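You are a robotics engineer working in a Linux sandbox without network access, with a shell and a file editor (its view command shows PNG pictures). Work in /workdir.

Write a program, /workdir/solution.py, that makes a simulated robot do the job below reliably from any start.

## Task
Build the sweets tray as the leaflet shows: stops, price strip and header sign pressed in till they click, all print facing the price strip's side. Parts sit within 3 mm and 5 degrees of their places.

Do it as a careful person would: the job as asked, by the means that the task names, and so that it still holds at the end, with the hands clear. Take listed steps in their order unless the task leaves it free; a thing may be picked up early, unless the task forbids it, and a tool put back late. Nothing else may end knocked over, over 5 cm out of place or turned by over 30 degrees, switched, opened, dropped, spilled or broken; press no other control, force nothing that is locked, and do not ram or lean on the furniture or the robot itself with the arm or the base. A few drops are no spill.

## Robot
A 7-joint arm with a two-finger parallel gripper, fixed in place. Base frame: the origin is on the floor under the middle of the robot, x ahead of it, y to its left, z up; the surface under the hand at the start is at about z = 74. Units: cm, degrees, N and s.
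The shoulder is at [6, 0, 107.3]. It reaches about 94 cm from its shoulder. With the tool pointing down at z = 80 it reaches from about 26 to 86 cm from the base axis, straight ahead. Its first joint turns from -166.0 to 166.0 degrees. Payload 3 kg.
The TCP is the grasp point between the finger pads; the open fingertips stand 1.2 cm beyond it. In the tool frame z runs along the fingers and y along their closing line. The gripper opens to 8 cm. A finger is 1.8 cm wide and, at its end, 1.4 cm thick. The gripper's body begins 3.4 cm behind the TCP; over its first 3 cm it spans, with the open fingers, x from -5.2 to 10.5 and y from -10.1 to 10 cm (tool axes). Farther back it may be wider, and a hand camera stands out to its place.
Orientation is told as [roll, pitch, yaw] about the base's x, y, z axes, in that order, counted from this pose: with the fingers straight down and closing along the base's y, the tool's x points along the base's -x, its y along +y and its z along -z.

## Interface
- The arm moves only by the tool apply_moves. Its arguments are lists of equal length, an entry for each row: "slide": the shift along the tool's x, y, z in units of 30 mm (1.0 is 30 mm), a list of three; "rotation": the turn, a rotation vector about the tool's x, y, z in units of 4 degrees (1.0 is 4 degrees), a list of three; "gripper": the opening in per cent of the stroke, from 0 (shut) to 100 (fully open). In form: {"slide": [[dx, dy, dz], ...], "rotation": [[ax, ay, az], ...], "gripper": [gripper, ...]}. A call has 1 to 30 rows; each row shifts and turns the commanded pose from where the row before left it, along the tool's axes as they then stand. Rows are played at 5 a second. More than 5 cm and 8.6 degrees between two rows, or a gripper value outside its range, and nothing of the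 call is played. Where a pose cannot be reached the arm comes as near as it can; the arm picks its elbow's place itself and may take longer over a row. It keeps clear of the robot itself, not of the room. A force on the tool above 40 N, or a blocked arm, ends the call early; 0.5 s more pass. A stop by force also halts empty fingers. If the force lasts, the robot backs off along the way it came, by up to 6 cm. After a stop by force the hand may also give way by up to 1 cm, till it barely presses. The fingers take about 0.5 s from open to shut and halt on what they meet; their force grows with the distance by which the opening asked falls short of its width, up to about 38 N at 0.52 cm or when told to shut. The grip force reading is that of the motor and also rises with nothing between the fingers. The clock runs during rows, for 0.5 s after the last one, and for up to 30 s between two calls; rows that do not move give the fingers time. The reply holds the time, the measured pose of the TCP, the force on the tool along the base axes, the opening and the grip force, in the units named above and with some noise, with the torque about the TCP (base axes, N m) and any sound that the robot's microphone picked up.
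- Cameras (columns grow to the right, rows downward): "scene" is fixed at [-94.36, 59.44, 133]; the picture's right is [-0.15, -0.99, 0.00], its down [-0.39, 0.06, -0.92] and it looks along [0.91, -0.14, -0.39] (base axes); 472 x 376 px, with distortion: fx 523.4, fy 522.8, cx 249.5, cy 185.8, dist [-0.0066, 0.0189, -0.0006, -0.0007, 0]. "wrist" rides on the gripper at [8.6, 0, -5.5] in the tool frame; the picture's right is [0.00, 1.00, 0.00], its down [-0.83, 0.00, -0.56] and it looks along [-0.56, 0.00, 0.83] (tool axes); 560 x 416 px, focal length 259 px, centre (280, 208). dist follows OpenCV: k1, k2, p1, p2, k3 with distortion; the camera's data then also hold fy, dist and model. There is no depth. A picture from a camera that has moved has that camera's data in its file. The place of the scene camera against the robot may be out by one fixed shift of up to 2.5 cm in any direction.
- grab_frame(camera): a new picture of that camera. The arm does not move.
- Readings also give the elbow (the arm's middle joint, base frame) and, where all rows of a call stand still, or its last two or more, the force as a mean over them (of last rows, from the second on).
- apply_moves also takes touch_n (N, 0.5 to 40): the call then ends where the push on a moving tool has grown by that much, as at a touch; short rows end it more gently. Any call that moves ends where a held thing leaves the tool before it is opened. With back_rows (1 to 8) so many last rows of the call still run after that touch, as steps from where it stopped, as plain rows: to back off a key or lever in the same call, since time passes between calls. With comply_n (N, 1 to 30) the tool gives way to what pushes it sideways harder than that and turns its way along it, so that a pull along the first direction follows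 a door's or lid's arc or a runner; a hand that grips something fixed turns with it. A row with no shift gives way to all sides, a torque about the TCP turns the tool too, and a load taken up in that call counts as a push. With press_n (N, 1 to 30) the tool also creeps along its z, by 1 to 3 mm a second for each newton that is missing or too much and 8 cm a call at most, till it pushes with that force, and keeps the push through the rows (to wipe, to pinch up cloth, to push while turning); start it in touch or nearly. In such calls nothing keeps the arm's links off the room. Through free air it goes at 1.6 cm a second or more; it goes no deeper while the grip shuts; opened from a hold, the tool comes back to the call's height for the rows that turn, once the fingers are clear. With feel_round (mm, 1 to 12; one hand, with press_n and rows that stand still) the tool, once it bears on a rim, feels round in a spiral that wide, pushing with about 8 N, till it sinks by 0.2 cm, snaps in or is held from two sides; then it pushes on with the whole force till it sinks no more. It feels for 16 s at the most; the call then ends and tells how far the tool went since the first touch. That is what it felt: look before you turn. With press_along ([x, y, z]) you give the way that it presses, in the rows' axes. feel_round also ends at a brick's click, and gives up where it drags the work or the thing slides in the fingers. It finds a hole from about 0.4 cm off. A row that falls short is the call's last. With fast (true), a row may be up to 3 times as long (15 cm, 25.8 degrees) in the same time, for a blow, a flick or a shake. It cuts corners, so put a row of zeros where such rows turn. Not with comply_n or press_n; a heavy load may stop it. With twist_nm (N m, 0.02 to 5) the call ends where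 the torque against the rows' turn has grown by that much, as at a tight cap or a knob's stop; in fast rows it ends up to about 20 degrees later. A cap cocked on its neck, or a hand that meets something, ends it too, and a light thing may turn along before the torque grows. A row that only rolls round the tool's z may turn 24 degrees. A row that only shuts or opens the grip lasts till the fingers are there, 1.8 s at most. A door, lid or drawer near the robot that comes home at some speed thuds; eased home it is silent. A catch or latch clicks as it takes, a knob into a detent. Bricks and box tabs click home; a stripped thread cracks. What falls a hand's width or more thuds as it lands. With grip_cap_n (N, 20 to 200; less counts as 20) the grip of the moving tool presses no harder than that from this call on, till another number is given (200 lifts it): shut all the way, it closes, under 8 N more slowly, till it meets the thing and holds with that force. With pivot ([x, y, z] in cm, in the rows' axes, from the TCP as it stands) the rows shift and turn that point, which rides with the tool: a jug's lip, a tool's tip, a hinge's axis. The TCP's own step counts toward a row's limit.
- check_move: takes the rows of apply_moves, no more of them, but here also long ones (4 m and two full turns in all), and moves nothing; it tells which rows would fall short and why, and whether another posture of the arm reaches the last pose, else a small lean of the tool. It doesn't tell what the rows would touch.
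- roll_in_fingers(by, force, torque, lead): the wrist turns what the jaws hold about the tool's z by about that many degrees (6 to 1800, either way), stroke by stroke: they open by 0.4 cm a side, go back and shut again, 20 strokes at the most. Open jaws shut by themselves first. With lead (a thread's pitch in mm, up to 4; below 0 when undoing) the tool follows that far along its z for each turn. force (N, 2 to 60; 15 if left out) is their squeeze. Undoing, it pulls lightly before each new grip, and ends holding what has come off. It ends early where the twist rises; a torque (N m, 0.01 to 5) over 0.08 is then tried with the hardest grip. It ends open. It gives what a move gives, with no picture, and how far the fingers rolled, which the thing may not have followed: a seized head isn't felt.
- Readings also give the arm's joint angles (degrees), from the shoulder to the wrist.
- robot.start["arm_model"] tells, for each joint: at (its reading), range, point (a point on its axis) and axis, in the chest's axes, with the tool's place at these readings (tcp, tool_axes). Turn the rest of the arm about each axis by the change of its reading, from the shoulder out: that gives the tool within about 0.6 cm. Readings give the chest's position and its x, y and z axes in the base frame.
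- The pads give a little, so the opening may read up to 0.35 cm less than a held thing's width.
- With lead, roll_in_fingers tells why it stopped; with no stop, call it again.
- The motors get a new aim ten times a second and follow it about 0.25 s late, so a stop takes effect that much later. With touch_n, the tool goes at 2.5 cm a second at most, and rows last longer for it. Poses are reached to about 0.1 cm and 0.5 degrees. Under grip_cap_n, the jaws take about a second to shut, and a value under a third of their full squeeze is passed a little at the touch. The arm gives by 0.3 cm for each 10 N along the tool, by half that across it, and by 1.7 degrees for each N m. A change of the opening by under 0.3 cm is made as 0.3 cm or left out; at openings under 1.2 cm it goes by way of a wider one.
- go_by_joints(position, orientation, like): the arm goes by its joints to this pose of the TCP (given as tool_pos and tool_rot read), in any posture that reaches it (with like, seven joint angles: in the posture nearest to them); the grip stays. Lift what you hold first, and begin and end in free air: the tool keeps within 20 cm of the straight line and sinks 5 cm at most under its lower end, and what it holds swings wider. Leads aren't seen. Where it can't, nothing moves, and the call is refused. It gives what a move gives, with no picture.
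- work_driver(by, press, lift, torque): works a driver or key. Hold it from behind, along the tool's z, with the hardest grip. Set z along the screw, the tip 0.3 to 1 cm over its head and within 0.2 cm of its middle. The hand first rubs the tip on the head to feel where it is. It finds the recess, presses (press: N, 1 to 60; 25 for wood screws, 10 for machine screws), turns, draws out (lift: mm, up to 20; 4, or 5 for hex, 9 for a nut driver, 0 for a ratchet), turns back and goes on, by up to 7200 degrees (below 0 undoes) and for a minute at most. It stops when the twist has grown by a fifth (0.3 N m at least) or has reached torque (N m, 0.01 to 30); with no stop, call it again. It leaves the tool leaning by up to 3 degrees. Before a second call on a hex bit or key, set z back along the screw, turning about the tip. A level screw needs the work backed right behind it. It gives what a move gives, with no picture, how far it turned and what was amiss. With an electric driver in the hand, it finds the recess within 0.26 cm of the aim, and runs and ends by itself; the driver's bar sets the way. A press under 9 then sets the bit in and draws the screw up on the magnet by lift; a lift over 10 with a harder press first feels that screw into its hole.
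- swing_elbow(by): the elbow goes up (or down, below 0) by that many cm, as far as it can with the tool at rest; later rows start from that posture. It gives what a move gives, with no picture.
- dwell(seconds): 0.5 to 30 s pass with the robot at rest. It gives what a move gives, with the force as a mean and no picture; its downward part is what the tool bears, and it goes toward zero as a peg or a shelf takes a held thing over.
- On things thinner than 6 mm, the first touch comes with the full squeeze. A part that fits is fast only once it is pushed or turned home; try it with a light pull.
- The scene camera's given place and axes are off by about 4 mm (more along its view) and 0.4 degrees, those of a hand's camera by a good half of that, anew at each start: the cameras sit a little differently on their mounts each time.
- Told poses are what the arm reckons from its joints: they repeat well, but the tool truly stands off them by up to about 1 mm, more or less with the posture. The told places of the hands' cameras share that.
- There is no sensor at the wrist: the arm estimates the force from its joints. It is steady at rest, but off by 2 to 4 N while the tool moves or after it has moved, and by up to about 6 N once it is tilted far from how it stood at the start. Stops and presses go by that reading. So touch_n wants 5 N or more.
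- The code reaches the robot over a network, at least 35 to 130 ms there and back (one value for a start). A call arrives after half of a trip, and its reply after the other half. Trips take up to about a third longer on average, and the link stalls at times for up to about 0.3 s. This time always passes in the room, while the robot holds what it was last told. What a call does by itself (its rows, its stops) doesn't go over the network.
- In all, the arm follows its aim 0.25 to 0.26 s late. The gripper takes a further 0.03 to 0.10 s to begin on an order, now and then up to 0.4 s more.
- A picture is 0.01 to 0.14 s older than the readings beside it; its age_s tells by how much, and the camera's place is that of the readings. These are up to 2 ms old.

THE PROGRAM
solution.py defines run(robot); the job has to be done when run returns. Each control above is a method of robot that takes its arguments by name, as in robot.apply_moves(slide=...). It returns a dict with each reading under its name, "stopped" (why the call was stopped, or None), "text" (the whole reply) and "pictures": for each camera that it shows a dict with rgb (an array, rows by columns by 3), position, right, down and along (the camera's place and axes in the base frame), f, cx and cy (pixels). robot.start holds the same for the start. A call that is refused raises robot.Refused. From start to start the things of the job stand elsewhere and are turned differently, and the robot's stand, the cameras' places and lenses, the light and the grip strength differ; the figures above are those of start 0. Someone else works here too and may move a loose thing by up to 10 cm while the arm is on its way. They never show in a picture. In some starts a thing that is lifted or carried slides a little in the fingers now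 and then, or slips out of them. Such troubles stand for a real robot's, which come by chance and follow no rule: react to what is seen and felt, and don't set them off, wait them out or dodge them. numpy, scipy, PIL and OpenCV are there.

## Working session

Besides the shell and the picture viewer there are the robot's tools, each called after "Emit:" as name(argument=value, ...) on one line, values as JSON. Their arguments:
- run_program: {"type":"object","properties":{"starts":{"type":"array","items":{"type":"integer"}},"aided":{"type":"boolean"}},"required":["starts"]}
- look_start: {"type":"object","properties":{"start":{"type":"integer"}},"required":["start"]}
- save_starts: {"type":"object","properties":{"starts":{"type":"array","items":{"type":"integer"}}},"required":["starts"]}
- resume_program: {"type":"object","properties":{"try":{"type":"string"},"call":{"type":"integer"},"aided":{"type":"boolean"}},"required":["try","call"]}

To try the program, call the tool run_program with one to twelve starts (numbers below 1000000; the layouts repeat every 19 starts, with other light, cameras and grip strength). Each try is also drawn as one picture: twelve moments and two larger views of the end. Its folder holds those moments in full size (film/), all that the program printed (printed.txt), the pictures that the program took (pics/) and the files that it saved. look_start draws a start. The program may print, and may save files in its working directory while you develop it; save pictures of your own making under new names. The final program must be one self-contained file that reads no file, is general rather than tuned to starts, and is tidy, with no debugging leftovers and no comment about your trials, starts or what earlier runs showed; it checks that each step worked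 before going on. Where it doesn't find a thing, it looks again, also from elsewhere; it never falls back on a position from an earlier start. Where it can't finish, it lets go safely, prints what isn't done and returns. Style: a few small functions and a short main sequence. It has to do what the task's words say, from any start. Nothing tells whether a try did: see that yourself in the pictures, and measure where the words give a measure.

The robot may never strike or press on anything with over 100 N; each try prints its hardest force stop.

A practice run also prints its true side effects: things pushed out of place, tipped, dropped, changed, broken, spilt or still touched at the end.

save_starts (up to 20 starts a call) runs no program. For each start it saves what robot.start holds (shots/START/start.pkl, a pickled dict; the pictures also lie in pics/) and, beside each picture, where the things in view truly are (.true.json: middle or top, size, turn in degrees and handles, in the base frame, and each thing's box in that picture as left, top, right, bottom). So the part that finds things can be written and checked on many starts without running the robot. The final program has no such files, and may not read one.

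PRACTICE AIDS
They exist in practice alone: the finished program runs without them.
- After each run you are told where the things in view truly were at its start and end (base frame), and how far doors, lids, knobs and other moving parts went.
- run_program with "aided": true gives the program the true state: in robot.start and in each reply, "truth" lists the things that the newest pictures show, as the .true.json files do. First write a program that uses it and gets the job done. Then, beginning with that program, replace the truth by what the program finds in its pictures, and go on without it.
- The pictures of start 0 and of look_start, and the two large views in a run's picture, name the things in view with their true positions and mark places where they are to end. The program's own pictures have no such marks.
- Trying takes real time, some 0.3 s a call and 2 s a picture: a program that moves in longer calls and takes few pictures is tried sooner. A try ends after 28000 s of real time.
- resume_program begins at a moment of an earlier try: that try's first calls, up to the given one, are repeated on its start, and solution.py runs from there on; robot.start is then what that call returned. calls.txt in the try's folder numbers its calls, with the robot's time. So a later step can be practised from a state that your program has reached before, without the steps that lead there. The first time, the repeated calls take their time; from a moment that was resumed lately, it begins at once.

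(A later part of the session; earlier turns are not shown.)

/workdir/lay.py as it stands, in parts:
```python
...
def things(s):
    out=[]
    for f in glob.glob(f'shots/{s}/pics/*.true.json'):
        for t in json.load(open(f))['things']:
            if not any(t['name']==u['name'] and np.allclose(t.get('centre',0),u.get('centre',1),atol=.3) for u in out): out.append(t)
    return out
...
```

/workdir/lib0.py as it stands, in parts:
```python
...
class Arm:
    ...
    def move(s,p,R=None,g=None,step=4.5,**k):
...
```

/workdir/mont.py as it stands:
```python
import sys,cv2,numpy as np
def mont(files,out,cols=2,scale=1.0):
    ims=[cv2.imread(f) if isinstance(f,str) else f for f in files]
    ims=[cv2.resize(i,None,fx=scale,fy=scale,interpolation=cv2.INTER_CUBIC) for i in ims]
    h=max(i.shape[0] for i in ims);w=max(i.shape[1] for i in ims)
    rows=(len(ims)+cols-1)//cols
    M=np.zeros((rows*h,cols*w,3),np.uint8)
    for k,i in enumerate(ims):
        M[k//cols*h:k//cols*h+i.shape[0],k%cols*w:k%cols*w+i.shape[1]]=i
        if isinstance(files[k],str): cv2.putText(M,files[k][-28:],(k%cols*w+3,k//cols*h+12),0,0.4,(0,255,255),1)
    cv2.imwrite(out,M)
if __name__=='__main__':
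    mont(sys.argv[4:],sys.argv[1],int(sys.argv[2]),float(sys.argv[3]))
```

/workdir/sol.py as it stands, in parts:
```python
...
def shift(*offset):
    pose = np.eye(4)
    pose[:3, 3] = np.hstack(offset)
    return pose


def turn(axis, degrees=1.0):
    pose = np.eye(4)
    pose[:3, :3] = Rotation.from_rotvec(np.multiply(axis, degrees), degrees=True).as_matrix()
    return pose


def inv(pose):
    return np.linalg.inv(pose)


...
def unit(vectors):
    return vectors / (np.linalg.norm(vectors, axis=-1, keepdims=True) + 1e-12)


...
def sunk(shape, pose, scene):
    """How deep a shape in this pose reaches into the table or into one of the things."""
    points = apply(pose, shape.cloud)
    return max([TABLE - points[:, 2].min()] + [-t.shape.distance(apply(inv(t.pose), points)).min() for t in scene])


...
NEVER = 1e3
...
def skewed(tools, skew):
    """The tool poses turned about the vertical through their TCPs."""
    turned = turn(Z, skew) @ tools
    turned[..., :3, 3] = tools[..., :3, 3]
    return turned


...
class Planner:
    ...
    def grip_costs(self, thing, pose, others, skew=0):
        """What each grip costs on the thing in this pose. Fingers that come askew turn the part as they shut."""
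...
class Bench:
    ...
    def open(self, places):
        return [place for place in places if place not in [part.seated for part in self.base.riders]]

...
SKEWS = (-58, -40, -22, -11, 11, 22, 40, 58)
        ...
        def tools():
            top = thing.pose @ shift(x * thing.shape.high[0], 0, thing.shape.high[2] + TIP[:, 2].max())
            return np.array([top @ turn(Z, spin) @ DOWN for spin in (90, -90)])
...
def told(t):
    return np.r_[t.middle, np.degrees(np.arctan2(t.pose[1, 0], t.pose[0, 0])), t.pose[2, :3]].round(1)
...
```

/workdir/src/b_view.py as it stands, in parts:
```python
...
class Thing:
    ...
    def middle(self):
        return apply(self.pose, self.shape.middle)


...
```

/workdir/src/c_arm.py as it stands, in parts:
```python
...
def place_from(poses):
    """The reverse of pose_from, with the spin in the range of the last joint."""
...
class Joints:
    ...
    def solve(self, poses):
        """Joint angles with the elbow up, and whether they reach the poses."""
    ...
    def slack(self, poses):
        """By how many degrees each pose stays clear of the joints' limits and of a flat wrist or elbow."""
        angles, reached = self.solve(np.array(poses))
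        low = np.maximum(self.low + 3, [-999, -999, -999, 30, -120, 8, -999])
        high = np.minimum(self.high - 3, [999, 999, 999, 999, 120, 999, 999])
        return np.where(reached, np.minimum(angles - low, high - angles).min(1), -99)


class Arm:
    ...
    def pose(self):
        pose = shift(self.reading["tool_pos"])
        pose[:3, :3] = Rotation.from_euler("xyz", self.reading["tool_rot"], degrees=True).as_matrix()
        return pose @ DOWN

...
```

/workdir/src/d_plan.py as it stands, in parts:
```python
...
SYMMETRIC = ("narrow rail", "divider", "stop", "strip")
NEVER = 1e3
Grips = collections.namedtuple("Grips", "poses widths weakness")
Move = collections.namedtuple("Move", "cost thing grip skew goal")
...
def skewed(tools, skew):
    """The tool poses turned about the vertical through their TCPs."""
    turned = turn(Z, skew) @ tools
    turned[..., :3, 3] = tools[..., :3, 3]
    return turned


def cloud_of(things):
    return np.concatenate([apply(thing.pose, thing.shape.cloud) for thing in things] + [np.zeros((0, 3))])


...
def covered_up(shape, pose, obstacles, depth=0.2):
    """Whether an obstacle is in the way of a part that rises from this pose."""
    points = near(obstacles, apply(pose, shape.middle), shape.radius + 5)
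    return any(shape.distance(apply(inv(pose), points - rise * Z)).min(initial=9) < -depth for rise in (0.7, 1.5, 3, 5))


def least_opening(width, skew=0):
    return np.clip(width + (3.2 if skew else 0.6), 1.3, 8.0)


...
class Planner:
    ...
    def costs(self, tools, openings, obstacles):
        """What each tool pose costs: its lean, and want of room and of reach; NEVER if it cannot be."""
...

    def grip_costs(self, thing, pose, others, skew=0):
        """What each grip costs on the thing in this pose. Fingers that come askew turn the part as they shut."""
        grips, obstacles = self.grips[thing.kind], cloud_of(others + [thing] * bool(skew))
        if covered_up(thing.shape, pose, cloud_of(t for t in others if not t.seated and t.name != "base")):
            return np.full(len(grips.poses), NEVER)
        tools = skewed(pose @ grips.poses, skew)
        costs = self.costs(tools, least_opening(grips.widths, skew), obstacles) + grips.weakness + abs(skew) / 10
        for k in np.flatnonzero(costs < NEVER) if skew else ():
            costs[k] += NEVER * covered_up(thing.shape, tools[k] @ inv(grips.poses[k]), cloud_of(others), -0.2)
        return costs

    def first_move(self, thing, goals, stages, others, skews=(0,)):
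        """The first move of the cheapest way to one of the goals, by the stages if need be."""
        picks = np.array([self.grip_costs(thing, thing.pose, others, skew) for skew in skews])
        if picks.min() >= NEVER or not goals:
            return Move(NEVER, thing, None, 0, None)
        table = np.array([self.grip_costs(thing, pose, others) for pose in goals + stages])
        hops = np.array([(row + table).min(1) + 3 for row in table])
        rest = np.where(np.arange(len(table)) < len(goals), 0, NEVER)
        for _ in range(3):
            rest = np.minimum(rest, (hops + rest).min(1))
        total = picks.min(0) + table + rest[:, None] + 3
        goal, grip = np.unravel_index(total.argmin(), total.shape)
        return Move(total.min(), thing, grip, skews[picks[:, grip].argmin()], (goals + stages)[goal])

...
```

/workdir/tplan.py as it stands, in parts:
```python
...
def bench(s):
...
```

```bash
cd /workdir && cat src/f_skills.py; cat hooks.py; cat build.py
```

```text
# ---------------------------------------------------------------- handling the parts

SKEWS = (-58, -40, -22, -11, 11, 22, 40, 58)
# The strip is let go on its pins, as the fingers find no room lower down.
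LET_GO = {"strip": 0.9}


def widest_opening(bench, thing, tool, least):
    """As wide an opening for the approach as there is room for."""
    obstacles = cloud_of(bench.things(thing))
    return max([least] + [opening for opening in np.minimum(least + np.array([0.4, 0.8, 1.4]), 8.0)
                          if gaps_at(tool, opening, obstacles)[0] > 0.3 and heights_of(tool[None], opening)[0] > 0.08])


def take(bench, move):
    """Pinches a part, checks that it is held, and lifts it."""
    arm, thing = bench.arm, move.thing
    grip, width, _ = (column[move.grip] for column in bench.planner.grips[thing.kind])

    def goal():
        return skewed(thing.pose @ grip, move.skew)

    arm.opening = widest_opening(bench, thing, goal(), least_opening(width, move.skew))
    bench.travel(goal() @ BACK)
    bench.look(thing)
    if arm.lower(goal() @ BACK, goal()):
        raise Trouble(f"the hand met something on its way to the {thing.name}")
    bench.look(thing)
    off = apart(arm.pose, goal())[0]
    if off > 0.6 or off > 0.17 and arm.feel([goal()]):
        raise Trouble(f"the {thing.name} has shifted")
    arm.grip(0)
    log('  gripped', arm.width, width, arm.reading['grip_force'], arm.reading['contact_force'], offset(goal(), arm.pose, arm.pose))  #dev
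    square = width - 0.45 < arm.width < width + 0.25
    if arm.width < 0.1 or not (square or move.skew):
        bench.lose(thing)
        raise Trouble(f"the fingers missed the {thing.name}")
    miss = inv(arm.pose) @ goal()
    hold = shift(miss[:3, 3] * [1, 0, 1]) @ turn(Y, rotvec(miss)[1]) @ inv(grip) if square else inv(arm.pose) @ thing.pose
    bench.forget(thing)
    bench.held, bench.hold, bench.first_hold = thing, hold, hold
    if arm.lift(1.5, 0.6):
        raise Trouble(f"the {thing.name} did not come up")
    if move.skew:
        put_down(bench)
        bench.inspect(thing)


def let_go(bench):
    """Opens the fingers a little and draws them back."""
    arm = bench.arm
    bench.held = None
    arm.ease()
    arm.grip(least_opening(arm.width + 0.1))
    arm.go(arm.pose @ BACK)


def set_down(bench, pose):
    """Stands or lays the held part on the table."""
    thing = bench.held
    bench.travel(shift(0, 0, 2.5) @ pose @ inv(bench.hold))
    bench.look()
    stop = bench.arm.lower(shift(0, 0, -0.1) @ pose @ inv(bench.hold), pace=0.3)
    log('  set down', stop, bench.arm.reading['contact_force'], (bench.arm.pose @ bench.hold - pose)[2, 3].round(2))  #dev
    let_go(bench)
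    bench.found(thing, pose)
    bench.look(thing)


def put_down(bench):
    """Puts the held part on a free spot, turning it as little as may be."""
    thing, arm = bench.held, bench.arm
    now = thing.pose = arm.pose @ bench.hold
    poses = np.array(bench.stages(thing, thing.shape.rests)).reshape(-1, 4, 4)
    costs = bench.planner.costs(poses @ inv(bench.hold), least_opening(arm.width), bench.obstacles())
    costs += 6 * (1 - poses[:, 2, :3] @ now[2, :3]) + [apart(pose, now)[1] / 180 for pose in poses]
    if costs.min(initial=NEVER) >= NEVER:
        raise Trouble(f"no spot for the {thing.name}")
    set_down(bench, poses[costs.argmin()])


def press(arm):
    """Pushes straight down, harder the second time, till there is a click."""
    clicks = arm.clicks
    for force in (22, 33):
        if arm.clicks == clicks:
            z = arm.pose[2, 3]  #dev
            arm.lift(-1.0 - 0.03 * force, 0.15, touch_n=force)
            log('  press', force, round(arm.pose[2, 3] - z, 2), arm.reading['contact_force'], arm.reading['text'].split('\n')[12:])  #dev
            arm.ease()
    return arm.clicks > clicks


def insert(bench, seat):
    """Lowers the held part into its seat on the tray. Gives how far above it the hand has stopped."""
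    arm, thing = bench.arm, bench.held

    def above(height):
        return shift(0, 0, height) @ bench.base.pose @ seat @ inv(bench.hold)

    def look():
        bench.look(bench.base)
        if bench.planner.costs(above(depth)[None], arm.width, cloud_of(bench.things()))[0] >= NEVER:
            log('  no room?', offset(bench.first_hold, bench.hold, np.eye(4)))  #dev
            if np.greater(apart(planned, bench.hold), (0.25, 3)).any():
                raise Trouble(f"the {thing.name} has slid too far in the fingers")

    depth, planned = LET_GO.get(thing.kind, 0), bench.hold
    bench.travel(above(3.8))
    look()
    arm.lower(above(2.3))
    for _ in range(2):
        look()
        stop = arm.lower(above(depth - 0.15), pace=0.25, touch=FIRM)
        log('  inserted', 'left', round((arm.pose - above(depth))[2, 3], 2), bool(stop), arm.reading['contact_force'], arm.reading['text'].split('\n')[12:])  #dev
        if arm.width > 0.1 and (arm.pose - above(depth))[2, 3] > 0.45:
            arm.feel_round()
            log('  then left', round((arm.pose - above(depth))[2, 3], 2))  #dev
        left = (arm.pose - above(depth))[2, 3]
        if arm.width < 0.1:
            raise Trouble(f"the {thing.name} slipped out")
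        if left < 0.72:
            return left
        arm.go(above(2.3), 0.6)
    raise Trouble(f"the {thing.name} does not go into its seat")


def seat_part(bench, place, seat):
    """Sets the held part in, presses it if it is to click, and makes sure that it sits."""
    arm, thing, clicks = bench.arm, bench.held, bench.arm.clicks
    left = insert(bench, seat)
    if thing.kind in CLICKING and thing.kind not in LET_GO:
        thing.clicked = arm.clicks > clicks or press(arm)
    let_go(bench)
    bench.seat(thing, place, seat)
    sits = bench.check(thing, [bench.look()]) and left < 0.35
    if not sits and not thing.clicked:
        bench.forget(thing)
        bench.inspect(thing)


def press_home(bench, thing):
    """Presses a seated part in with the shut fingertips, at its middle and then near its ends."""
    arm = bench.arm
    arm.opening = 0
    for x in (0, -0.78, 0.78):
        def tools():
            top = thing.pose @ shift(x * thing.shape.high[0], 0, thing.shape.high[2] + TIP[:, 2].max())
            return np.array([top @ turn(Z, spin) @ DOWN for spin in (90, -90)])
        side = bench.planner.costs(shift(0, 0, 0.4) @ tools(), 0, bench.obstacles()).argmin()
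        bench.travel(shift(0, 0, 4) @ tools()[side])
        bench.look(bench.base)
        clicks = arm.clicks
        arm.lower(tools()[side], pace=0.3)
        thing.clicked = arm.clicks > clicks or press(arm)
        log('  top', round((arm.pose - tools()[side])[2, 3], 2))  #dev
        arm.lift(6)
        if thing.clicked:
            return
    thing.clicked = bench.check(thing, bench.circle(thing.middle, 92))
    print(f"The {thing.name} was pressed hard, but no click was heard.")
    if not thing.clicked:
        bench.lose(thing)


def recover(bench):
    """Frees the hand after a step that failed."""
    arm = bench.arm
    if bench.held and arm.width > 0.1:
        try:
            return put_down(bench)
        except Trouble as trouble:
            log('TROUBLE in recover', trouble)  #dev
            if bench.held and arm.width > 0.1:
                arm.lower(shift(0, 0, TABLE - arm.pose[2, 3]) @ arm.pose)
    if bench.held:
        bench.held.pose = arm.pose @ bench.hold
        bench.lose(bench.held)
    if bench.held or arm.pose[2, 3] < TABLE + 12:
        let_go(bench)


# ---------------------------------------------------------------- the order of the work

def goals_for(bench, place):
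    return [shift(0, 0, LET_GO.get(place[0], 0)) @ bench.base.pose @ seat for seat in seats_of(place)]


def best_move(bench, pairs, skews):
    """The cheapest move of a part towards its place: straight there, or else by setting it down for a new grip."""
    for level, limit in enumerate((7, 30, NEVER)):
        moves = []
        for thing, place in pairs:
            rests = thing.shape.rests
            rests = ([], [r for r in rests if max(r[2, 2], r[2, :3] @ thing.pose[2, :3]) > 0.95], rests)[level]
            move = bench.planner.first_move(thing, goals_for(bench, place), bench.stages(thing, rests), bench.things(thing), skews)
            moves.append((move, place))
        move, place = min(moves, key=lambda pair: pair[0].cost)
        if move.cost < limit:
            return move, place
    return None


def clearing_move(bench, thing, place, skews):
    """A move that takes a neighbour out of the way of a part or of its place, if that helps."""
    def free(*gone):
        others = bench.things(thing, *gone)
        return (any(bench.planner.grip_costs(thing, thing.pose, others, skew).min() < NEVER for skew in skews)
                and any(bench.planner.grip_costs(thing, goal, others).min() < NEVER for goal in goals))

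    def distance(other):
        return min(thing.shape.distance(apply(inv(pose), cloud_of([other]))).min() for pose in [thing.pose] + goals)

    goals = goals_for(bench, place)
    neighbours = sorted((t for t in bench.loose if t is not thing and t.kind in PINCHES), key=distance)[:4]
    if not free() and free(*neighbours):
        groups = (group for count in (1, 2, 3, 4) for group in itertools.combinations(neighbours, count) if free(*group))
        for other in itertools.chain.from_iterable(groups):
            rests = [r for r in other.shape.rests if r[2, :3] @ settled(other.shape, other.pose)[2, :3] > 0.95]
            move = bench.planner.first_move(other, bench.stages(other, rests), [], bench.things(other))
            if move.cost < NEVER:
                return move, None
    return None


def choose(bench, places):
    """The next move, and the place that it is meant for."""
    first = {place[0]: place for place in places[::-1]}
    pairs = [(thing, first[thing.name]) for thing in bench.loose if thing.name in first]
    if not pairs or bench.base in bench.lost:
        raise Trouble(f"the {places[0][0] if not pairs else 'base'} is not to be found")
    for skews in ((0,), SKEWS):
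        clearing = (clearing_move(bench, *pair, skews) for pair in pairs)
        choice = best_move(bench, pairs, skews) or next(filter(None, clearing), None)
        if choice:
            return choice
    raise Trouble(f"no way to bring the {pairs[0][0].name} to its seat")


def advance(bench, places):
    """Makes one move towards filling the open places."""
    move, place = choose(bench, places)
    thing, seats = move.thing, zip(seats_of(place), goals_for(bench, place)) if place else []
    seat = next((seat for seat, goal in seats if np.allclose(goal, move.goal)), None)
    grips = bench.planner.grips[thing.kind]
    log('MOVE', thing.name, told(thing), 'cost', round(move.cost, 1), 'grip', grips.poses[move.grip][:3, 3], grips.widths[move.grip], 'lean', round(np.degrees(np.arccos(-(thing.pose @ grips.poses[move.grip])[2, 2]))), 'skew', move.skew, place if seat is not None else ('stage' if place else 'clear', move.goal[2, :3]))  #dev
    upright = thing.pose[2, 2] > 0.9
    grips.weakness[move.grip] += 1
    take(bench, move)
    if bench.held and seat is not None:
        seat_part(bench, place, seat)
    elif bench.held:
        set_down(bench, move.goal)
        if thing.kind == "tag" and not upright:
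            bench.inspect(thing)
    grips.weakness[move.grip] -= 1


def unclicked(bench):
    return [part for part in bench.base.riders if part.kind in CLICKING and not part.clicked]


def do_step(bench, places):
    """Works till all the places of a step are filled, and the parts that click have clicked."""
    failures = 0
    for _ in range(40):
        try:
            at_hand = [thing.name for thing in bench.loose]
            bench.search(["base"] + [place[0] for place in bench.open(places) if place[0] not in at_hand])
            if unclicked(bench):
                press_home(bench, unclicked(bench)[0])
            elif bench.open(places):
                advance(bench, bench.open(places))
            else:
                return
        except Trouble as trouble:
            log('TROUBLE', trouble, bench.arm.reading['text'].split('\n')[12:])  #dev
            failures += 1
            if failures > 8:
                raise
            recover(bench)
    raise Trouble("the parts keep coming loose")


def review(bench):
    """Looks the tray over from all sides; a part that does not sit as it should is inspected."""
    views = bench.circle(bench.base.middle, 96)
    bench.track(views)
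    for part in list(bench.base.riders):
        if not bench.check(part, views) and not part.clicked:
            bench.forget(part)
            bench.inspect(part)


def run(robot):
    bench = Bench(robot)
    try:
        bench.survey()
        for places in STEPS:
            do_step(bench, places)
        review(bench)
        for places in STEPS:
            do_step(bench, places)
        print("The tray is built.")
    except Trouble as trouble:
        recover(bench)
        missing = [place[0] for place in bench.open(sum(STEPS, []))]
        print(f"Stopped: {trouble}. Not set in: {missing}. Not clicked: {[part.name for part in unclicked(bench)]}.")

import pickle, time
np.set_printoptions(precision=2, suppress=True, linewidth=200)
DEV = dict(n=0, bench=None, shots=[], truth=[], calls=0)
TN = {'display tray base': 'base', 'narrow notched rail': 'narrow rail', 'wide notched rail': 'wide rail', 'lane divider': 'divider', 'spring pusher': 'pusher', 'price tag': 'tag', 'front stop': 'stop', 'price strip': 'strip', 'header sign': 'header'}
def log(*a):
    b = DEV['bench']
    print(f"[{b.arm.reading['t'] if b else 0:5.0f} p{DEV['n']}]", *[[x[:200] for x in v if not x.startswith('chest')] if isinstance(v, list) and v and isinstance(v[0], str) else v for v in a])
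def offset(a, b, frame):
    d = inv(frame) @ b @ inv(a) @ frame
    return np.r_[d[:3, 3], rotvec(d)]
def told(t):
    return np.r_[t.middle, np.degrees(np.arctan2(t.pose[1, 0], t.pose[0, 0])), t.pose[2, :3]].round(1)
def keep(bench, reply, view):
    DEV['bench'] = bench; DEV['n'] += 1; DEV['truth'] = reply.get('truth', [])
    pic = dict(reply['pictures']['wrist'])
    pic['rgb'] = cv2.imencode('.png', pic['rgb'])[1]
    st = lambda ts: [(t.name, t.pose) for t in ts]
    with open('shots.pkl', 'ab') as f:
        pickle.dump(dict(n=DEV['n'], pic=pic, tool=bench.arm.pose, width=bench.arm.width, mount=View.mount, wood=View.wood, tray=st(bench.base.group * (bench.base not in bench.lost)), loose=st(bench.loose), lost=st(bench.lost),
                     held=bench.held and (bench.held.name, bench.hold), truth=DEV['truth'], t=bench.arm.reading['t'], seats=list(bench.base.riders.values()), places=[t.seated for t in bench.base.riders], first=bench.first_hold, table=np.packbits(bench.table) if bench.table is not None else None), f)
def wrong(t, pose=None):
    pose = t.pose if pose is None else pose
    m = apply(pose, t.shape.middle)
    c = [u for u in DEV['truth'] if TN.get(u['name']) == t.kind and 'centre' in u]
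    if not c: return ''
    u = min(c, key=lambda u: np.linalg.norm(m - u['centre']))
    return f"err {(m - u['centre']).round(1) + 0.} tilt {np.degrees(np.arccos(pose[2, 2].clip(-1, 1))):.0f}/{u['tilt']}"
def note(t, f, show, wanted):
    d = apart(t.pose, f.pose)
    with open('track.txt', 'a') as o:
        print(DEV['n'], t.name.replace(' ', '_'), int(wanted), f'{show:.2f} {f.paint:.2f} {f.edges:.2f} {d[0]:.2f} {d[1]:.1f}', wrong(t, f.pose), file=o)
    if f.paint + f.edges < 1.1 or f.edges < .4 or d[0] > .3:
        log('  see', t.name, f'show {show:.2f} paint {f.paint:.2f} edges {f.edges:.2f} moved {d[0]:.2f} {d[1]:.1f}', wanted, wrong(t, f.pose))
_run = run
def run(robot):
    t = time.time()
    try:
        _run(robot)
    finally:
        log('real time', round(time.time() - t), 'cpu', round(time.process_time()))
        for _ in range(30): print(' ' * 99)
import os,sys,re
src=''.join(open(f'/workdir/src/{n}').read() for n in sorted(os.listdir('/workdir/src')) if n.endswith('.py'))
if 'final' in sys.argv:
    src=''.join(l for l in src.splitlines(True) if not l.rstrip().endswith('#dev'))
else:
    src+=open('/workdir/hooks.py').read()
    for extra in sys.argv[1:]: src+=open(extra).read()
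open('/workdir/solution.py','w').write(src)
compile(src,'solution.py','exec')
print(len(src.splitlines()),'lines')
```

```bash
cd /workdir && cat tplan.py dv.py dbg.py f.sh lay.py; ls runs shots
```

```text
from dbg import *
from lay import things
import sol
class R:
    start=pickle.load(open('shots/1/start.pkl','rb'))
t0=time.time();PL=Planner(Joints(R.start));print(time.time()-t0,{k:(len(v[0]),len(SHAPES[k].rests)) for k,v in PL.grips.items()})
sol.Planner=lambda j:PL
D=pickle.load(open('det.pkl','rb'))
for s in (2,7,8,9,12,16):
    d=shots(f'011_start{s}')[17];D[s]=d['tray']+d['loose']
def bench(s):
    b=Bench(R);b.lost=[]
    T=[Thing(*x) for x in D[s]] if s in D else [Thing(TN[t['name']],tpose(t)) for t in things(s)]
    for t,c in zip([t for t in T if t.name=='tag'],('yellow','green','blue')): t.name=c+' tag'
    b.base=[t for t in T if t.kind=='base'][0];b.loose=[t for t in T if t is not b.base]
    l=apply(inv(b.base.pose),np.dstack([POINTS,np.zeros(GRID)]));c=apply(inv(b.base.pose),np.array([6,0,0.]))
    if abs(c[0])>abs(c[1]): l=l[...,[1,0,2]];c=c[[1,0,2]]
    b.table=(abs(l[...,0])<70)&(abs(l[...,1]-c[1])>30)&(abs(l[...,1]-c[1])<105)&((l[...,1]-c[1])*c[1]<0)
    return b
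def plan(b,places,out):
    while b.open(places):
        if not any(t.name==p[0] for t in b.loose for p in b.open(places)): break
        try: m,place=choose(b,b.open(places))
        except Trouble as e: out.append('FAIL '+str(e));return
        t=m.thing;g=PL.grips[t.kind]
        seat=place and next((s for s,goal in zip(seats_of(place),goals_for(b,place)) if np.allclose(goal,m.goal)),None)
        tool=t.pose@g.poses[m.grip]
        if m.skew or not place or m.cost>9 and t.kind!='stop' or m.cost>22 or VERB: out.append(f"{t.kind} r{np.hypot(t.middle[0]-6,t.middle[1]):.0f} c{m.cost:.0f} skew{m.skew} w{g.widths[m.grip]} {g.poses[m.grip][:3,3]} lean{np.degrees(np.arccos(-tool[2,2])):.0f} {'clear' if not place else '' if seat is not None else 'stage'+str(m.goal[2,:3].round()+0)}")
        if seat is not None and place and not m.skew: b.seat(t,place,seat)
        elif m.skew: t.pose=b.stages(t,[shift(-t.pose[:2,3],-TABLE)@t.pose])[0]
        else: t.pose=m.goal
VERB=False
if __name__=='__main__':
  for s in map(int,sys.argv[1:]):
    b=bench(s);out=[];t0=time.time()
    for places in STEPS: plan(b,places,out)
    print(s,round(time.time()-t0),'; '.join(out),flush=True)
import pickle,glob,time,sys
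from mont import mont
src=''.join(open(f'/workdir/src/{n}').read() for n in sorted(__import__('os').listdir('/workdir/src')) if n.endswith('.py'))
open('/workdir/sol.py','w').write(src+open('/workdir/hooks.py').read())
from sol import *
import sol
TN={'display tray base':'base','narrow notched rail':'narrow rail','wide notched rail':'wide rail','lane divider':'divider','spring pusher':'pusher','price tag':'tag','front stop':'stop','price strip':'strip','header sign':'header'}
def tpose(t):
    k=TN[t['name']];x,y,z=t['centre']
    if k=='stop' and z<75:
        P=turn(Z,t['yaw'])@turn(X,97);c=apply(P,SHAPES[k].middle);return shift(x-c[0],y-c[1],74.73)@P
    return shift(x,y,74)@turn(Z,t['yaw'])
def survey(path):
    st,out=pickle.load(open(path+'/survey.pkl','rb'));tr=[]
    for o in out:
        for t in o['truth']:
            if t['name'] in TN and not any(u['name']==t['name'] and np.allclose(u['centre'],t['centre'],atol=1) for u in tr): tr.append(t)
    return st,[View(o['pictures']['wrist'],o['pose'],8.0) for o in out],[Thing(TN[t['name']],tpose(t)) for t in tr]
def draw(v,things,k=2,others=None):
    im=cv2.resize(np.clip(v.image[...,::-1],0,255).astype(np.uint8),None,fx=k,fy=k,interpolation=cv2.INTER_CUBIC)
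    for t in things:
        i=v.edges(t,[u for u in things if u is not t])
        for p in (v.project(apply(t.pose,t.shape.edges[i,0]))+.5)*k-.5: im[int(round(p[1])),int(round(p[0]))]=(0,255,0) if t.kind!='tag' else (255,0,255)
    return im[::-1,::-1].copy()
from dv import *
def shots(run):
    out={}
    with open(f'runs/{run}/shots.pkl','rb') as f:
        while True:
            try: d=pickle.load(f)
            except EOFError: break
            out[d['n']]=d
    return out
def load(d):
    pic=dict(d['pic']);pic['rgb']=cv2.imdecode(pic['rgb'],1)
    View.mount=d['mount'];View.wood=d['wood']
    v=View(pic,d['tool'],d['width'])
    tray=[Thing(*x) for x in d['tray']];loose=[Thing(*x) for x in d['loose']]
    held=d['held'] and Thing(d['held'][0],d['tool']@d['held'][1])
    return v,tray,loose,held
if __name__=='__main__':
    S=shots(sys.argv[1]);ims=[]
    for n in sys.argv[2:]:
        raw=n.endswith('r');n=int(n.rstrip('r'))
        v,tray,loose,held=load(S[n]);im=draw(v,[] if raw else tray+loose+([held] if held else []))
        cv2.putText(im,str(n),(5,30),0,1,(0,255,255),2);ims.append(im)
    mont(ims,'v/a.png',2 if len(ims)<5 else 3,(.9 if len(ims)<5 else .6) if len(ims)>1 else 1.3)
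f () 
{ 
    awk -v a=$2 -v b=$3 '{t=substr($0,2,5)+0; if(t>=a&&t<=b)print}' runs/$1/printed.txt | grep -v '^ *$' | sed "s/'stopped in row \([0-9]*\): the force[^]]*/STOP\1/" | cut -c1-170
}
import json,glob,numpy as np,cv2
from mont import mont
col={'display tray base':(200,200,200),'narrow notched rail':(0,0,0),'wide notched rail':(90,90,90),'lane divider':(255,0,255),'spring pusher':(0,140,255),'price tag':(0,200,0),'front stop':(160,160,0)}
def things(s):
    out=[]
    for f in glob.glob(f'shots/{s}/pics/*.true.json'):
        for t in json.load(open(f))['things']:
            if not any(t['name']==u['name'] and np.allclose(t.get('centre',0),u.get('centre',1),atol=.3) for u in out): out.append(t)
    return out
if __name__=='__main__':
    ims=[];names=set()
    for s in range(19):
        im=np.full((400,400,3),255,np.uint8);k=2.4
        px=lambda x,y:(int((105-y)*k),int((125-x)*k))
        cv2.circle(im,px(6,0),int(80*k),(220,220,255));cv2.circle(im,px(6,0),int(30*k),(220,220,255))
        for t in things(s):
            names.add(t['name'])
            if 'centre' not in t: continue
            a=np.radians(t.get('yaw',0));w,d=t['size'][:2];R=np.array([[np.cos(a),-np.sin(a)],[np.sin(a),np.cos(a)]])
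            P=np.array([[-w,-d],[w,-d],[w,d],[-w,d]])/2@R.T+t['centre'][:2]
            cv2.polylines(im,[np.array([px(*p) for p in P])],True,col.get(t['name'],(0,0,255)),1)
        cv2.putText(im,str(s),(5,20),0,.7,(0,0,0),2);ims.append(im)
    print(names)
    mont(ims,'v/a.png',5,1)
runs:
002_start1
003_start18
004_start18
005_start18
006_start18
007_start0
007_start11
007_start13
007_start15
007_start3
007_start7
007_start8
008_start0
009_start2
009_start8
010_start8
011_start12
011_start16
011_start2
011_start7
011_start8
011_start9

shots:
0
1
10
11
12
13
14
15
16
17
18
2
3
4
5
6
7
8
9
```

View /workdir/start0/pics/000_scene.png

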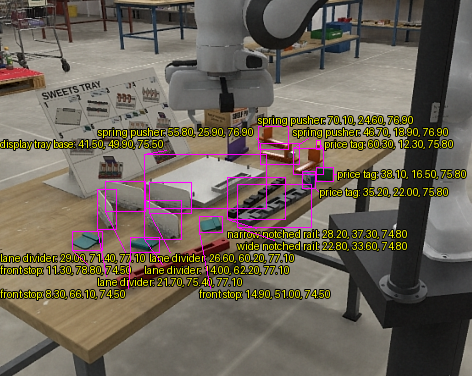

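```bash
cd /workdir && export OMP_NUM_THREADS=1 OPENBLAS_NUM_THREADS=1 && cat > t5.py <<'E'
from tplan import *
b=bench(15)
for t in b.loose:
    if t.kind=='divider':
        r=np.hypot(t.middle[0]-6,t.middle[1]);bear=np.degrees(np.arctan2(t.middle[1],t.middle[0]-6))
        print(t.middle.round(1),round(r,1),round(bear),round(np.degrees(np.arctan2(t.pose[1,0],t.pose[0,0]))))
        for skew in (0,)+SKEWS:
            c=PL.grip_costs(t,t.pose,b.things(t),skew);c0=PL.grip_costs(t,t.pose,[],skew)
            g=PL.grips['divider'];tools=skewed(t.pose@g.poses,skew)
            s=PL.joints.slack(np.r_[tools,shift(0,0,9)@tools]).reshape(2,-1)
            lean=np.degrees(np.arccos(-tools[:,2,2]))
            print('  ',skew,(c<NEVER).sum(),c.min().round(1),(c0<NEVER).sum(),'reach',((s[0]>0)&(lean<70)).sum(),((s.min(0)>0)&(lean<70)).sum())
E
python t5.py; python lay.py
```

```text
3.336195230484009 {'wide rail': (556, 6), 'narrow rail': (446, 6), 'strip': (513, 6), 'pusher': (294, 7), 'divider': (290, 6), 'stop': (320, 6), 'tag': (800, 6), 'header': (246, 5)}
[75.8  9.  77.1] 70.4 7 -13
   0 94 0.3 100 reach 104 104
   -58 0 1006.1 0 reach 80 80
   -40 57 5.4 61 reach 65 62
   -22 70 2.5 76 reach 82 80
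   -11 80 1.4 86 reach 90 90
   11 103 1.4 112 reach 116 116
   22 104 2.5 121 reach 125 125
   40 72 5.4 122 reach 124 124
   58 10 10.2 11 reach 116 116
[57.6 18.2 77.1] 54.7 19 20
   0 106 0.3 110 reach 114 114
   -58 0 1006.1 0 reach 86 84
   -40 89 5.4 93 reach 98 98
   -22 106 2.5 106 reach 110 110
   -11 104 1.4 108 reach 112 112
   11 117 1.4 121 reach 125 125
   22 118 2.5 121 reach 125 125
   40 118 5.4 120 reach 125 125
   58 10 10.2 11 reach 100 100
[76.8 24.7 77.1] 74.9 19 126
   0 60 0.3 60 reach 60 60
   -58 0 1006.1 0 reach 91 91
   -40 68 5.4 68 reach 69 69
   -22 65 2.5 66 reach 66 66
   -11 66 1.4 66 reach 66 66
   11 47 1.4 52 reach 52 52
   22 41 2.5 46 reach 50 50
   40 67 5.4 75 reach 80 80
   58 8 10.2 10 reach 96 96
[87.4 29.4 77.1] 86.6 20 -11
   0 0 1000.3 13 reach 16 16
   -58 0 1006.1 0 reach 21 21
   -40 0 1004.3 13 reach 18 18
   -22 0 1002.5 12 reach 16 16
   -11 0 1001.4 22 reach 26 26
   11 0 1001.4 0 reach 0 0
   22 0 1002.5 0 reach 0 0
   40 0 1004.3 0 reach 0 0
   58 0 1006.1 0 reach 0 0
{'wide notched rail', 'display tray base', 'lane divider', 'front stop', 'spring pusher', 'price tag', 'price strip', 'narrow notched rail'}
```

View /workdir/v/a.png

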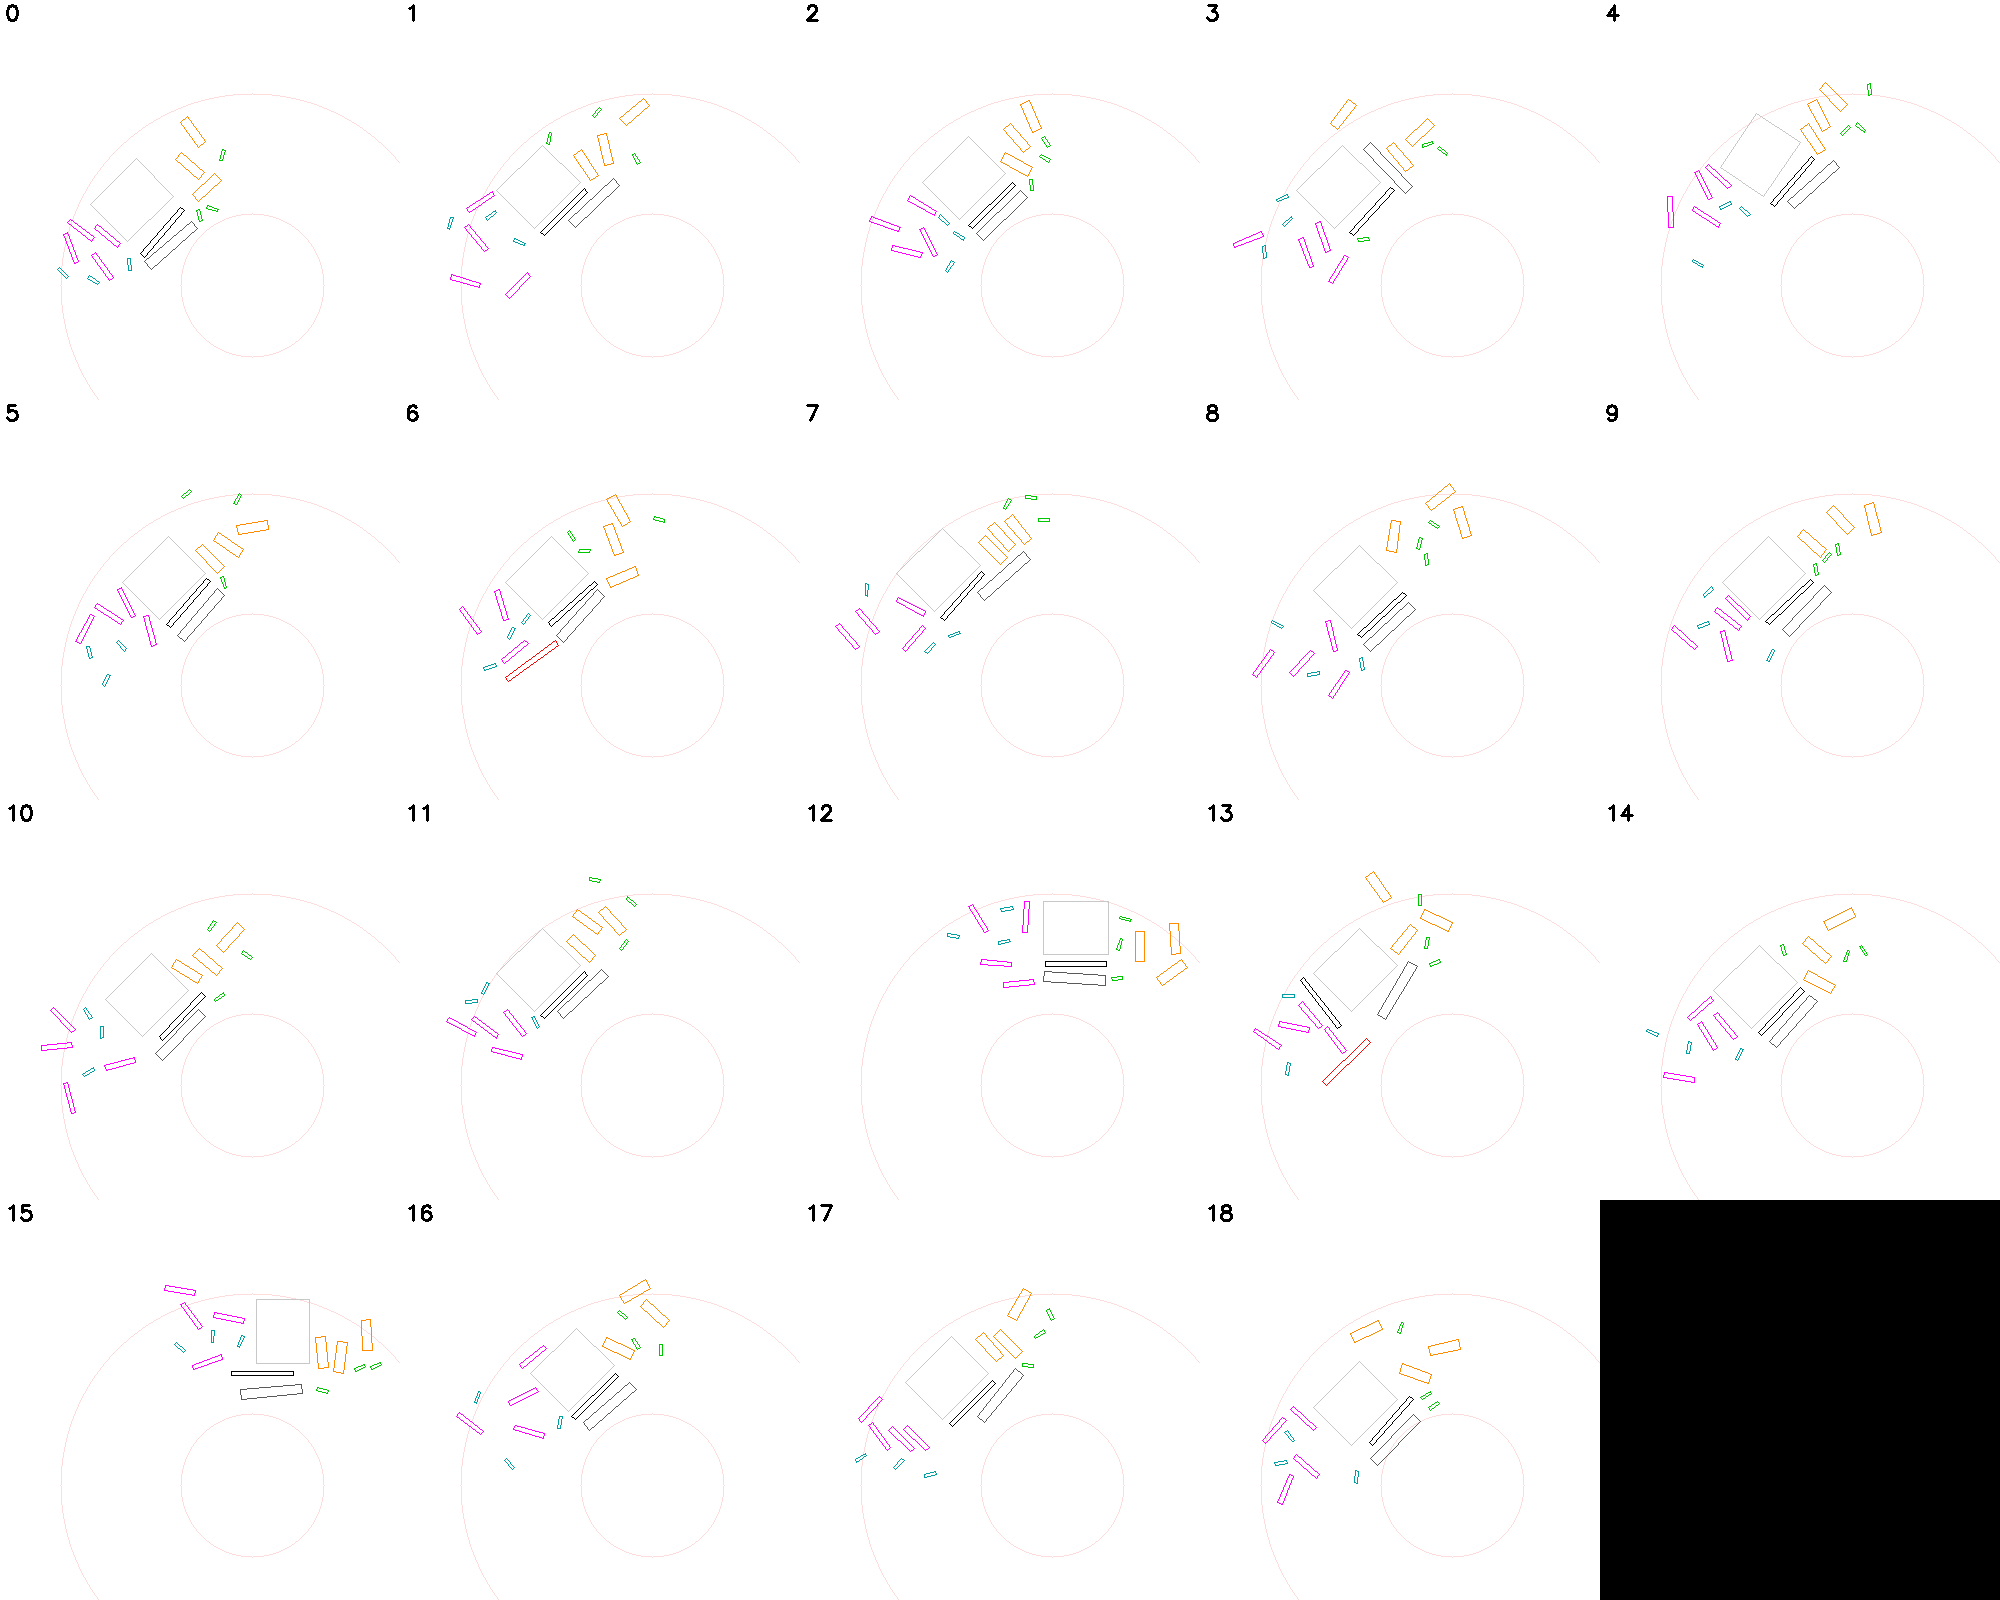

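```bash
cd /workdir && export OMP_NUM_THREADS=1 OPENBLAS_NUM_THREADS=1 && cat > t5.py <<'E'
from tplan import *
b=bench(15)
t=[t for t in b.loose if t.kind=='divider'][3]
print([(o.name,told(o)[:4]) for o in b.loose if o.name in('header','leaflet','carton','strip')])
for o in b.things(t):
    c=PL.grip_costs(t,t.pose,[o],0)
    if (c<NEVER).sum()<13: print(o.name,told(o),(c<NEVER).sum())
c=PL.grip_costs(t,t.pose,[],0);g=PL.grips['divider']
for k in np.flatnonzero(c<NEVER):
    tool=t.pose@g.poses[k];print(g.poses[k][:3,3],place_from(tool),c[k].round(1),PL.joints.slack([tool]),PL.joints.solve(tool[None])[0])
E
python t5.py; python dbg.py 007_start15 2>&1 | tail -1; ls runs/007_start15 runs/007_start15/pics | head -50
```

```text
3.3100874423980713 {'wide rail': (556, 6), 'narrow rail': (446, 6), 'strip': (513, 6), 'pusher': (294, 7), 'divider': (290, 6), 'stop': (320, 6), 'tag': (800, 6), 'header': (246, 5)}
[('leaflet', array([ 94.6,  -0.8,  88.3, -87.4])), ('header', array([ 80.2, -38.3,  79.2, -58.7])), ('strip', array([ 45. ,  21. ,  74.9, -99.4])), ('carton', array([ 97.9, -60.6,  78.8, -97.9]))]
leaflet [ 94.6  -0.8  88.3 -87.4  -0.   -0.    1. ] 0
divider [ 75.8   9.   77.1 -12.8   0.    0.    1. ] 12
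divider [ 76.8  24.7  77.1 126.1   0.    0.    1. ] 11
[ 0.  -5.4  4.2] [  16.67   83.94   78.2    22.32   42.5  -117.7 ] 4.0 [9.04] [[ 8.32 80.07  3.38 39.04 53.03 55.54 79.97]]
[ 0.  -5.4  4.2] [16.67 83.94 78.2  22.32 42.5  62.3 ] 4.0 [9.03] [[   8.33   80.07    3.38   39.03   53.03   55.54 -100.02]]
[ 0.  -5.4  4.2] [  16.67   83.94   78.2    29.76   56.66 -117.7 ] 5.1 [5.93] [[ 5.87 84.21  4.   35.93 70.32 61.27 68.41]]
[ 0.  -5.4  5.3] [  16.67   83.94   79.3    14.88   28.33 -117.7 ] 4.2 [2.92] [[10.89 80.78  2.08 32.92 32.88 57.9  96.27]]
[ 0.  -5.4  5.3] [16.67 83.94 79.3  14.88 28.33 62.3 ] 4.2 [2.87] [[ 10.89  80.8    2.08  32.87  32.87  57.92 -83.71]]
[ 0.  -5.4  5.3] [  16.67   83.94   79.3    22.32   42.5  -117.7 ] 3.7 [11.71] [[ 8.29 77.71  3.32 41.71 53.31 55.32 79.68]]
[ 0.  -5.4  5.3] [16.67 83.94 79.3  22.32 42.5  62.3 ] 3.7 [11.71] [[   8.29   77.71    3.32   41.71   53.31   55.32 -100.31]]
[ 0.  -5.4  5.3] [  16.67   83.94   79.3    29.76   56.66 -117.7 ] 4.6 [9.63] [[ 5.77 81.25  4.01 39.63 70.75 60.96 67.64]]
[ 0.  -4.   4.2] [  17.51   84.6    78.2    22.94   42.17 -118.54] 4.8 [0.68] [[ 9.4  84.91  3.32 30.68 51.31 57.12 83.75]]
[ 0.  -4.   4.2] [17.51 84.6  78.2  22.94 42.17 61.46] 4.8 [0.67] [[  9.4   84.92   3.32  30.67  51.31  57.12 -96.24]]
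[ 0.  -4.   5.3] [  17.51   84.6    79.3    22.94   42.17 -118.54] 4.2 [5.74] [[ 9.34 81.18  3.27 35.74 52.09 56.21 82.59]]
[ 0.  -4.   5.3] [17.51 84.6  79.3  22.94 42.17 61.46] 4.2 [5.73] [[  9.35  81.18   3.27  35.73  52.09  56.22 -97.4 ]]
[ 0.  -4.   5.3] [  17.51   84.6    79.3    30.58   56.22 -118.54] 5.1 [3.65] [[ 7.   84.75  3.92 33.65 69.88 60.99 70.54]]
FileNotFoundError: [Errno 2] No such file or directory: 'runs/007_start15/shots.pkl'
runs/007_start15:
calls.txt
film
film.png
pics
printed.txt
solution.py
survey.pkl

runs/007_start15/pics:
000_scene.json
000_scene.png
000_wrist.json
000_wrist.png
003_wrist.json
003_wrist.png
006_wrist.json
006_wrist.png
008_wrist.json
008_wrist.png
010_wrist.json
010_wrist.png
013_wrist.json
013_wrist.png
015_wrist.json
015_wrist.png
017_wrist.json
017_wrist.png
020_wrist.json
020_wrist.png
022_wrist.json
022_wrist.png
025_wrist.json
025_wrist.png
027_wrist.json
027_wrist.png
030_wrist.json
030_wrist.png
032_wrist.json
032_wrist.png
035_wrist.json
035_wrist.png
037_wrist.json
037_wrist.png
040_wrist.json
040_wrist.png
```

```bash
cd /workdir && export OMP_NUM_THREADS=1 OPENBLAS_NUM_THREADS=1 && python - <<'E'
import re
def sub(f,a,b,n=1):
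    s=open(f).read();assert s.count(a)>=1,(f,a);open(f,'w').write(s.replace(a,b))
sub('src/d_plan.py','''    """The tool poses turned about the vertical through their TCPs."""
    turned = turn(Z, skew) @ tools
    turned[..., :3, 3] = tools[..., :3, 3]
    return turned
''','''    """The tool poses turned about their TCPs by two angles: round the vertical, and along their closing lines."""
    turned, axes = tools.copy(), skew[0] * Z + skew[1] * unit(np.cross(Z, tools[..., :3, 1]))
    turned[..., :3, :3] = Rotation.from_rotvec(axes, degrees=True).as_matrix() @ tools[..., :3, :3]
    return turned
''')
sub('src/d_plan.py','''def least_opening(width, skew=0):
    return np.clip(width + (3.2 if skew else 0.6), 1.3, 8.0)''','''def least_opening(width, skew=SQUARE):
    return np.clip(width + (0.6 if skew == SQUARE else 3.2), 1.3, 8.0)''')
sub('src/d_plan.py','''NEVER = 1e3
''','''SQUARE = (0, 0)
SKEWS = [(side * spin, side * tip) for side in (-1, 1) for spin, tip in ((11, 0), (22, 0), (38, 0), (0, 12), (0, 22))]
NEVER = 1e3
''')
sub('src/d_plan.py','''    def grip_costs(self, thing, pose, others, skew=0):''','''    def grip_costs(self, thing, pose, others, skew=SQUARE):''')
sub('src/d_plan.py','''cloud_of(others + [thing] * bool(skew))''','''cloud_of(others + [thing] * any(skew))''')
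sub('src/d_plan.py','''grips.weakness + abs(skew) / 10
        for k in np.flatnonzero(costs < NEVER) if skew else ():
            costs[k] += NEVER * covered_up(thing.shape, tools[k] @ inv(grips.poses[k]), cloud_of(others), -0.2)
''','''grips.weakness + np.hypot(*skew) / 10
        for k in np.flatnonzero(costs < NEVER) if any(skew) else ():
            turned = tools[k] @ inv(grips.poses[k])
            if sunk(thing.shape, turned, []) > 0.25 or covered_up(thing.shape, turned, cloud_of(others), -0.2):
                costs[k] = NEVER
''')
sub('src/d_plan.py','skews=(0,)):','skews=(SQUARE,)):')
sub('src/d_plan.py','Move(NEVER, thing, None, 0, None)','Move(NEVER, thing, None, SQUARE, None)')
sub('src/f_skills.py','SKEWS = (-58, -40, -22, -11, 11, 22, 40, 58)\n','')
sub('src/f_skills.py','not (square or move.skew)','not (square or any(move.skew))')
sub('src/f_skills.py','    if move.skew:\n','    if any(move.skew):\n')
sub('src/f_skills.py','for skews in ((0,), SKEWS):','for skews in ([SQUARE], SKEWS):')
sub('tplan.py','if m.skew or','if any(m.skew) or')
sub('tplan.py','and not m.skew','and not any(m.skew)')
sub('tplan.py','elif m.skew','elif any(m.skew)')
E
(python tplan.py 15 6 0 1 2 3 4 5 7 > v/p1.txt 2>&1 &) ; sleep 5; python tplan.py 8 9 10 11 12 13 14 16 17 18; sleep 20; cat v/p1.txt
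```

```text
3.1904964447021484 {'wide rail': (556, 6), 'narrow rail': (446, 6), 'strip': (513, 6), 'pusher': (294, 7), 'divider': (290, 6), 'stop': (320, 6), 'tag': (800, 6), 'header': (246, 5)}
8 27 narrow rail r42 c9 skew(0, 0) w2.0 [-9.2  0.   2. ] lean0 ; strip r49 c11 skew(0, 0) w2.2 [-12.1    0.     2.35] lean0 
9 24 strip r47 c12 skew(0, 0) w2.2 [12.1   0.    2.35] lean0 
10 24 narrow rail r41 c9 skew(0, 0) w2.0 [9.2 0.  2. ] lean0 
11 28 tag r89 c13 skew(0, 0) w4.6 [ 0.  -1.1  3.2] lean48 stage[0. 0. 1.]
12 28 strip r51 c11 skew(0, 0) w2.2 [12.1   0.    2.35] lean0 ; header r89 c9 skew(0, 22) w0.42 [-2.5  0.   9.4] lean16 
13 25 pusher r88 c13 skew(0, 0) w2.4 [0.  5.6 1.9] lean16 stage[0. 0. 1.]; strip r45 c11 skew(0, 0) w2.2 [12.1   0.    2.35] lean0 
14 19 narrow rail r43 c9 skew(0, 0) w2.0 [9.2 0.  2. ] lean0 ; stop r86 c28 skew(-38, 0) w5.0 [0.   1.12 1.  ] lean49 stage[0. 1. 0.]
16 27 strip r43 c12 skew(0, 0) w2.2 [12.1   0.    2.35] lean0 
17 19 
18 28 narrow rail r37 c10 skew(0, 0) w2.0 [9.2 0.  2. ] lean16 ; tag r34 c10 skew(0, 0) w4.6 [0.  0.  1.8] lean16 stage[0. 0. 1.]
3.2296319007873535 {'wide rail': (556, 6), 'narrow rail': (446, 6), 'strip': (513, 6), 'pusher': (294, 7), 'divider': (290, 6), 'stop': (320, 6), 'tag': (800, 6), 'header': (246, 5)}
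15 34 divider r87 c8 skew(0, 22) w0.3 [0.  0.  5.3] lean16 ; strip r44 c11 skew(0, 0) w2.2 [-12.1    0.     2.35] lean0 
6 21 stop r59 c27 skew(38, 0) w5.0 [0.   1.12 1.  ] lean31 stage[0. 1. 0.]; strip r51 c10 skew(0, 0) w2.2 [-12.1    0.     2.35] lean0 
0 22 strip r60 c11 skew(0, 0) w2.2 [-12.1    0.     2.35] lean0 
1 28 
2 32 narrow rail r42 c9 skew(0, 0) w2.0 [-9.2  0.   2. ] lean0 ; strip r51 c11 skew(0, 0) w2.2 [-12.1    0.     2.35] lean0 
3 36 header r75 c4 skew(0, 0) w0.42 [0.  0.  9.4] lean0 clear; strip r55 c11 skew(0, 0) w2.2 [12.1   0.    2.35] lean0 
4 21 tag r82 c9 skew(0, 0) w1.2 [0.  0.  1.8] lean16 stage[0. 0. 1.]
5 22 narrow rail r43 c9 skew(0, 0) w2.0 [-9.2  0.   2. ] lean0 
7 23 stop r87 c26 skew(-38, 0) w5.0 [0.   1.12 1.  ] lean30 stage[0. 1. 0.]; strip r71 c11 skew(0, 0) w2.2 [12.1   0.    2.35] lean0 ; header r85 c7 skew(0, -22) w0.42 [0.  0.  9.4] lean0 
```

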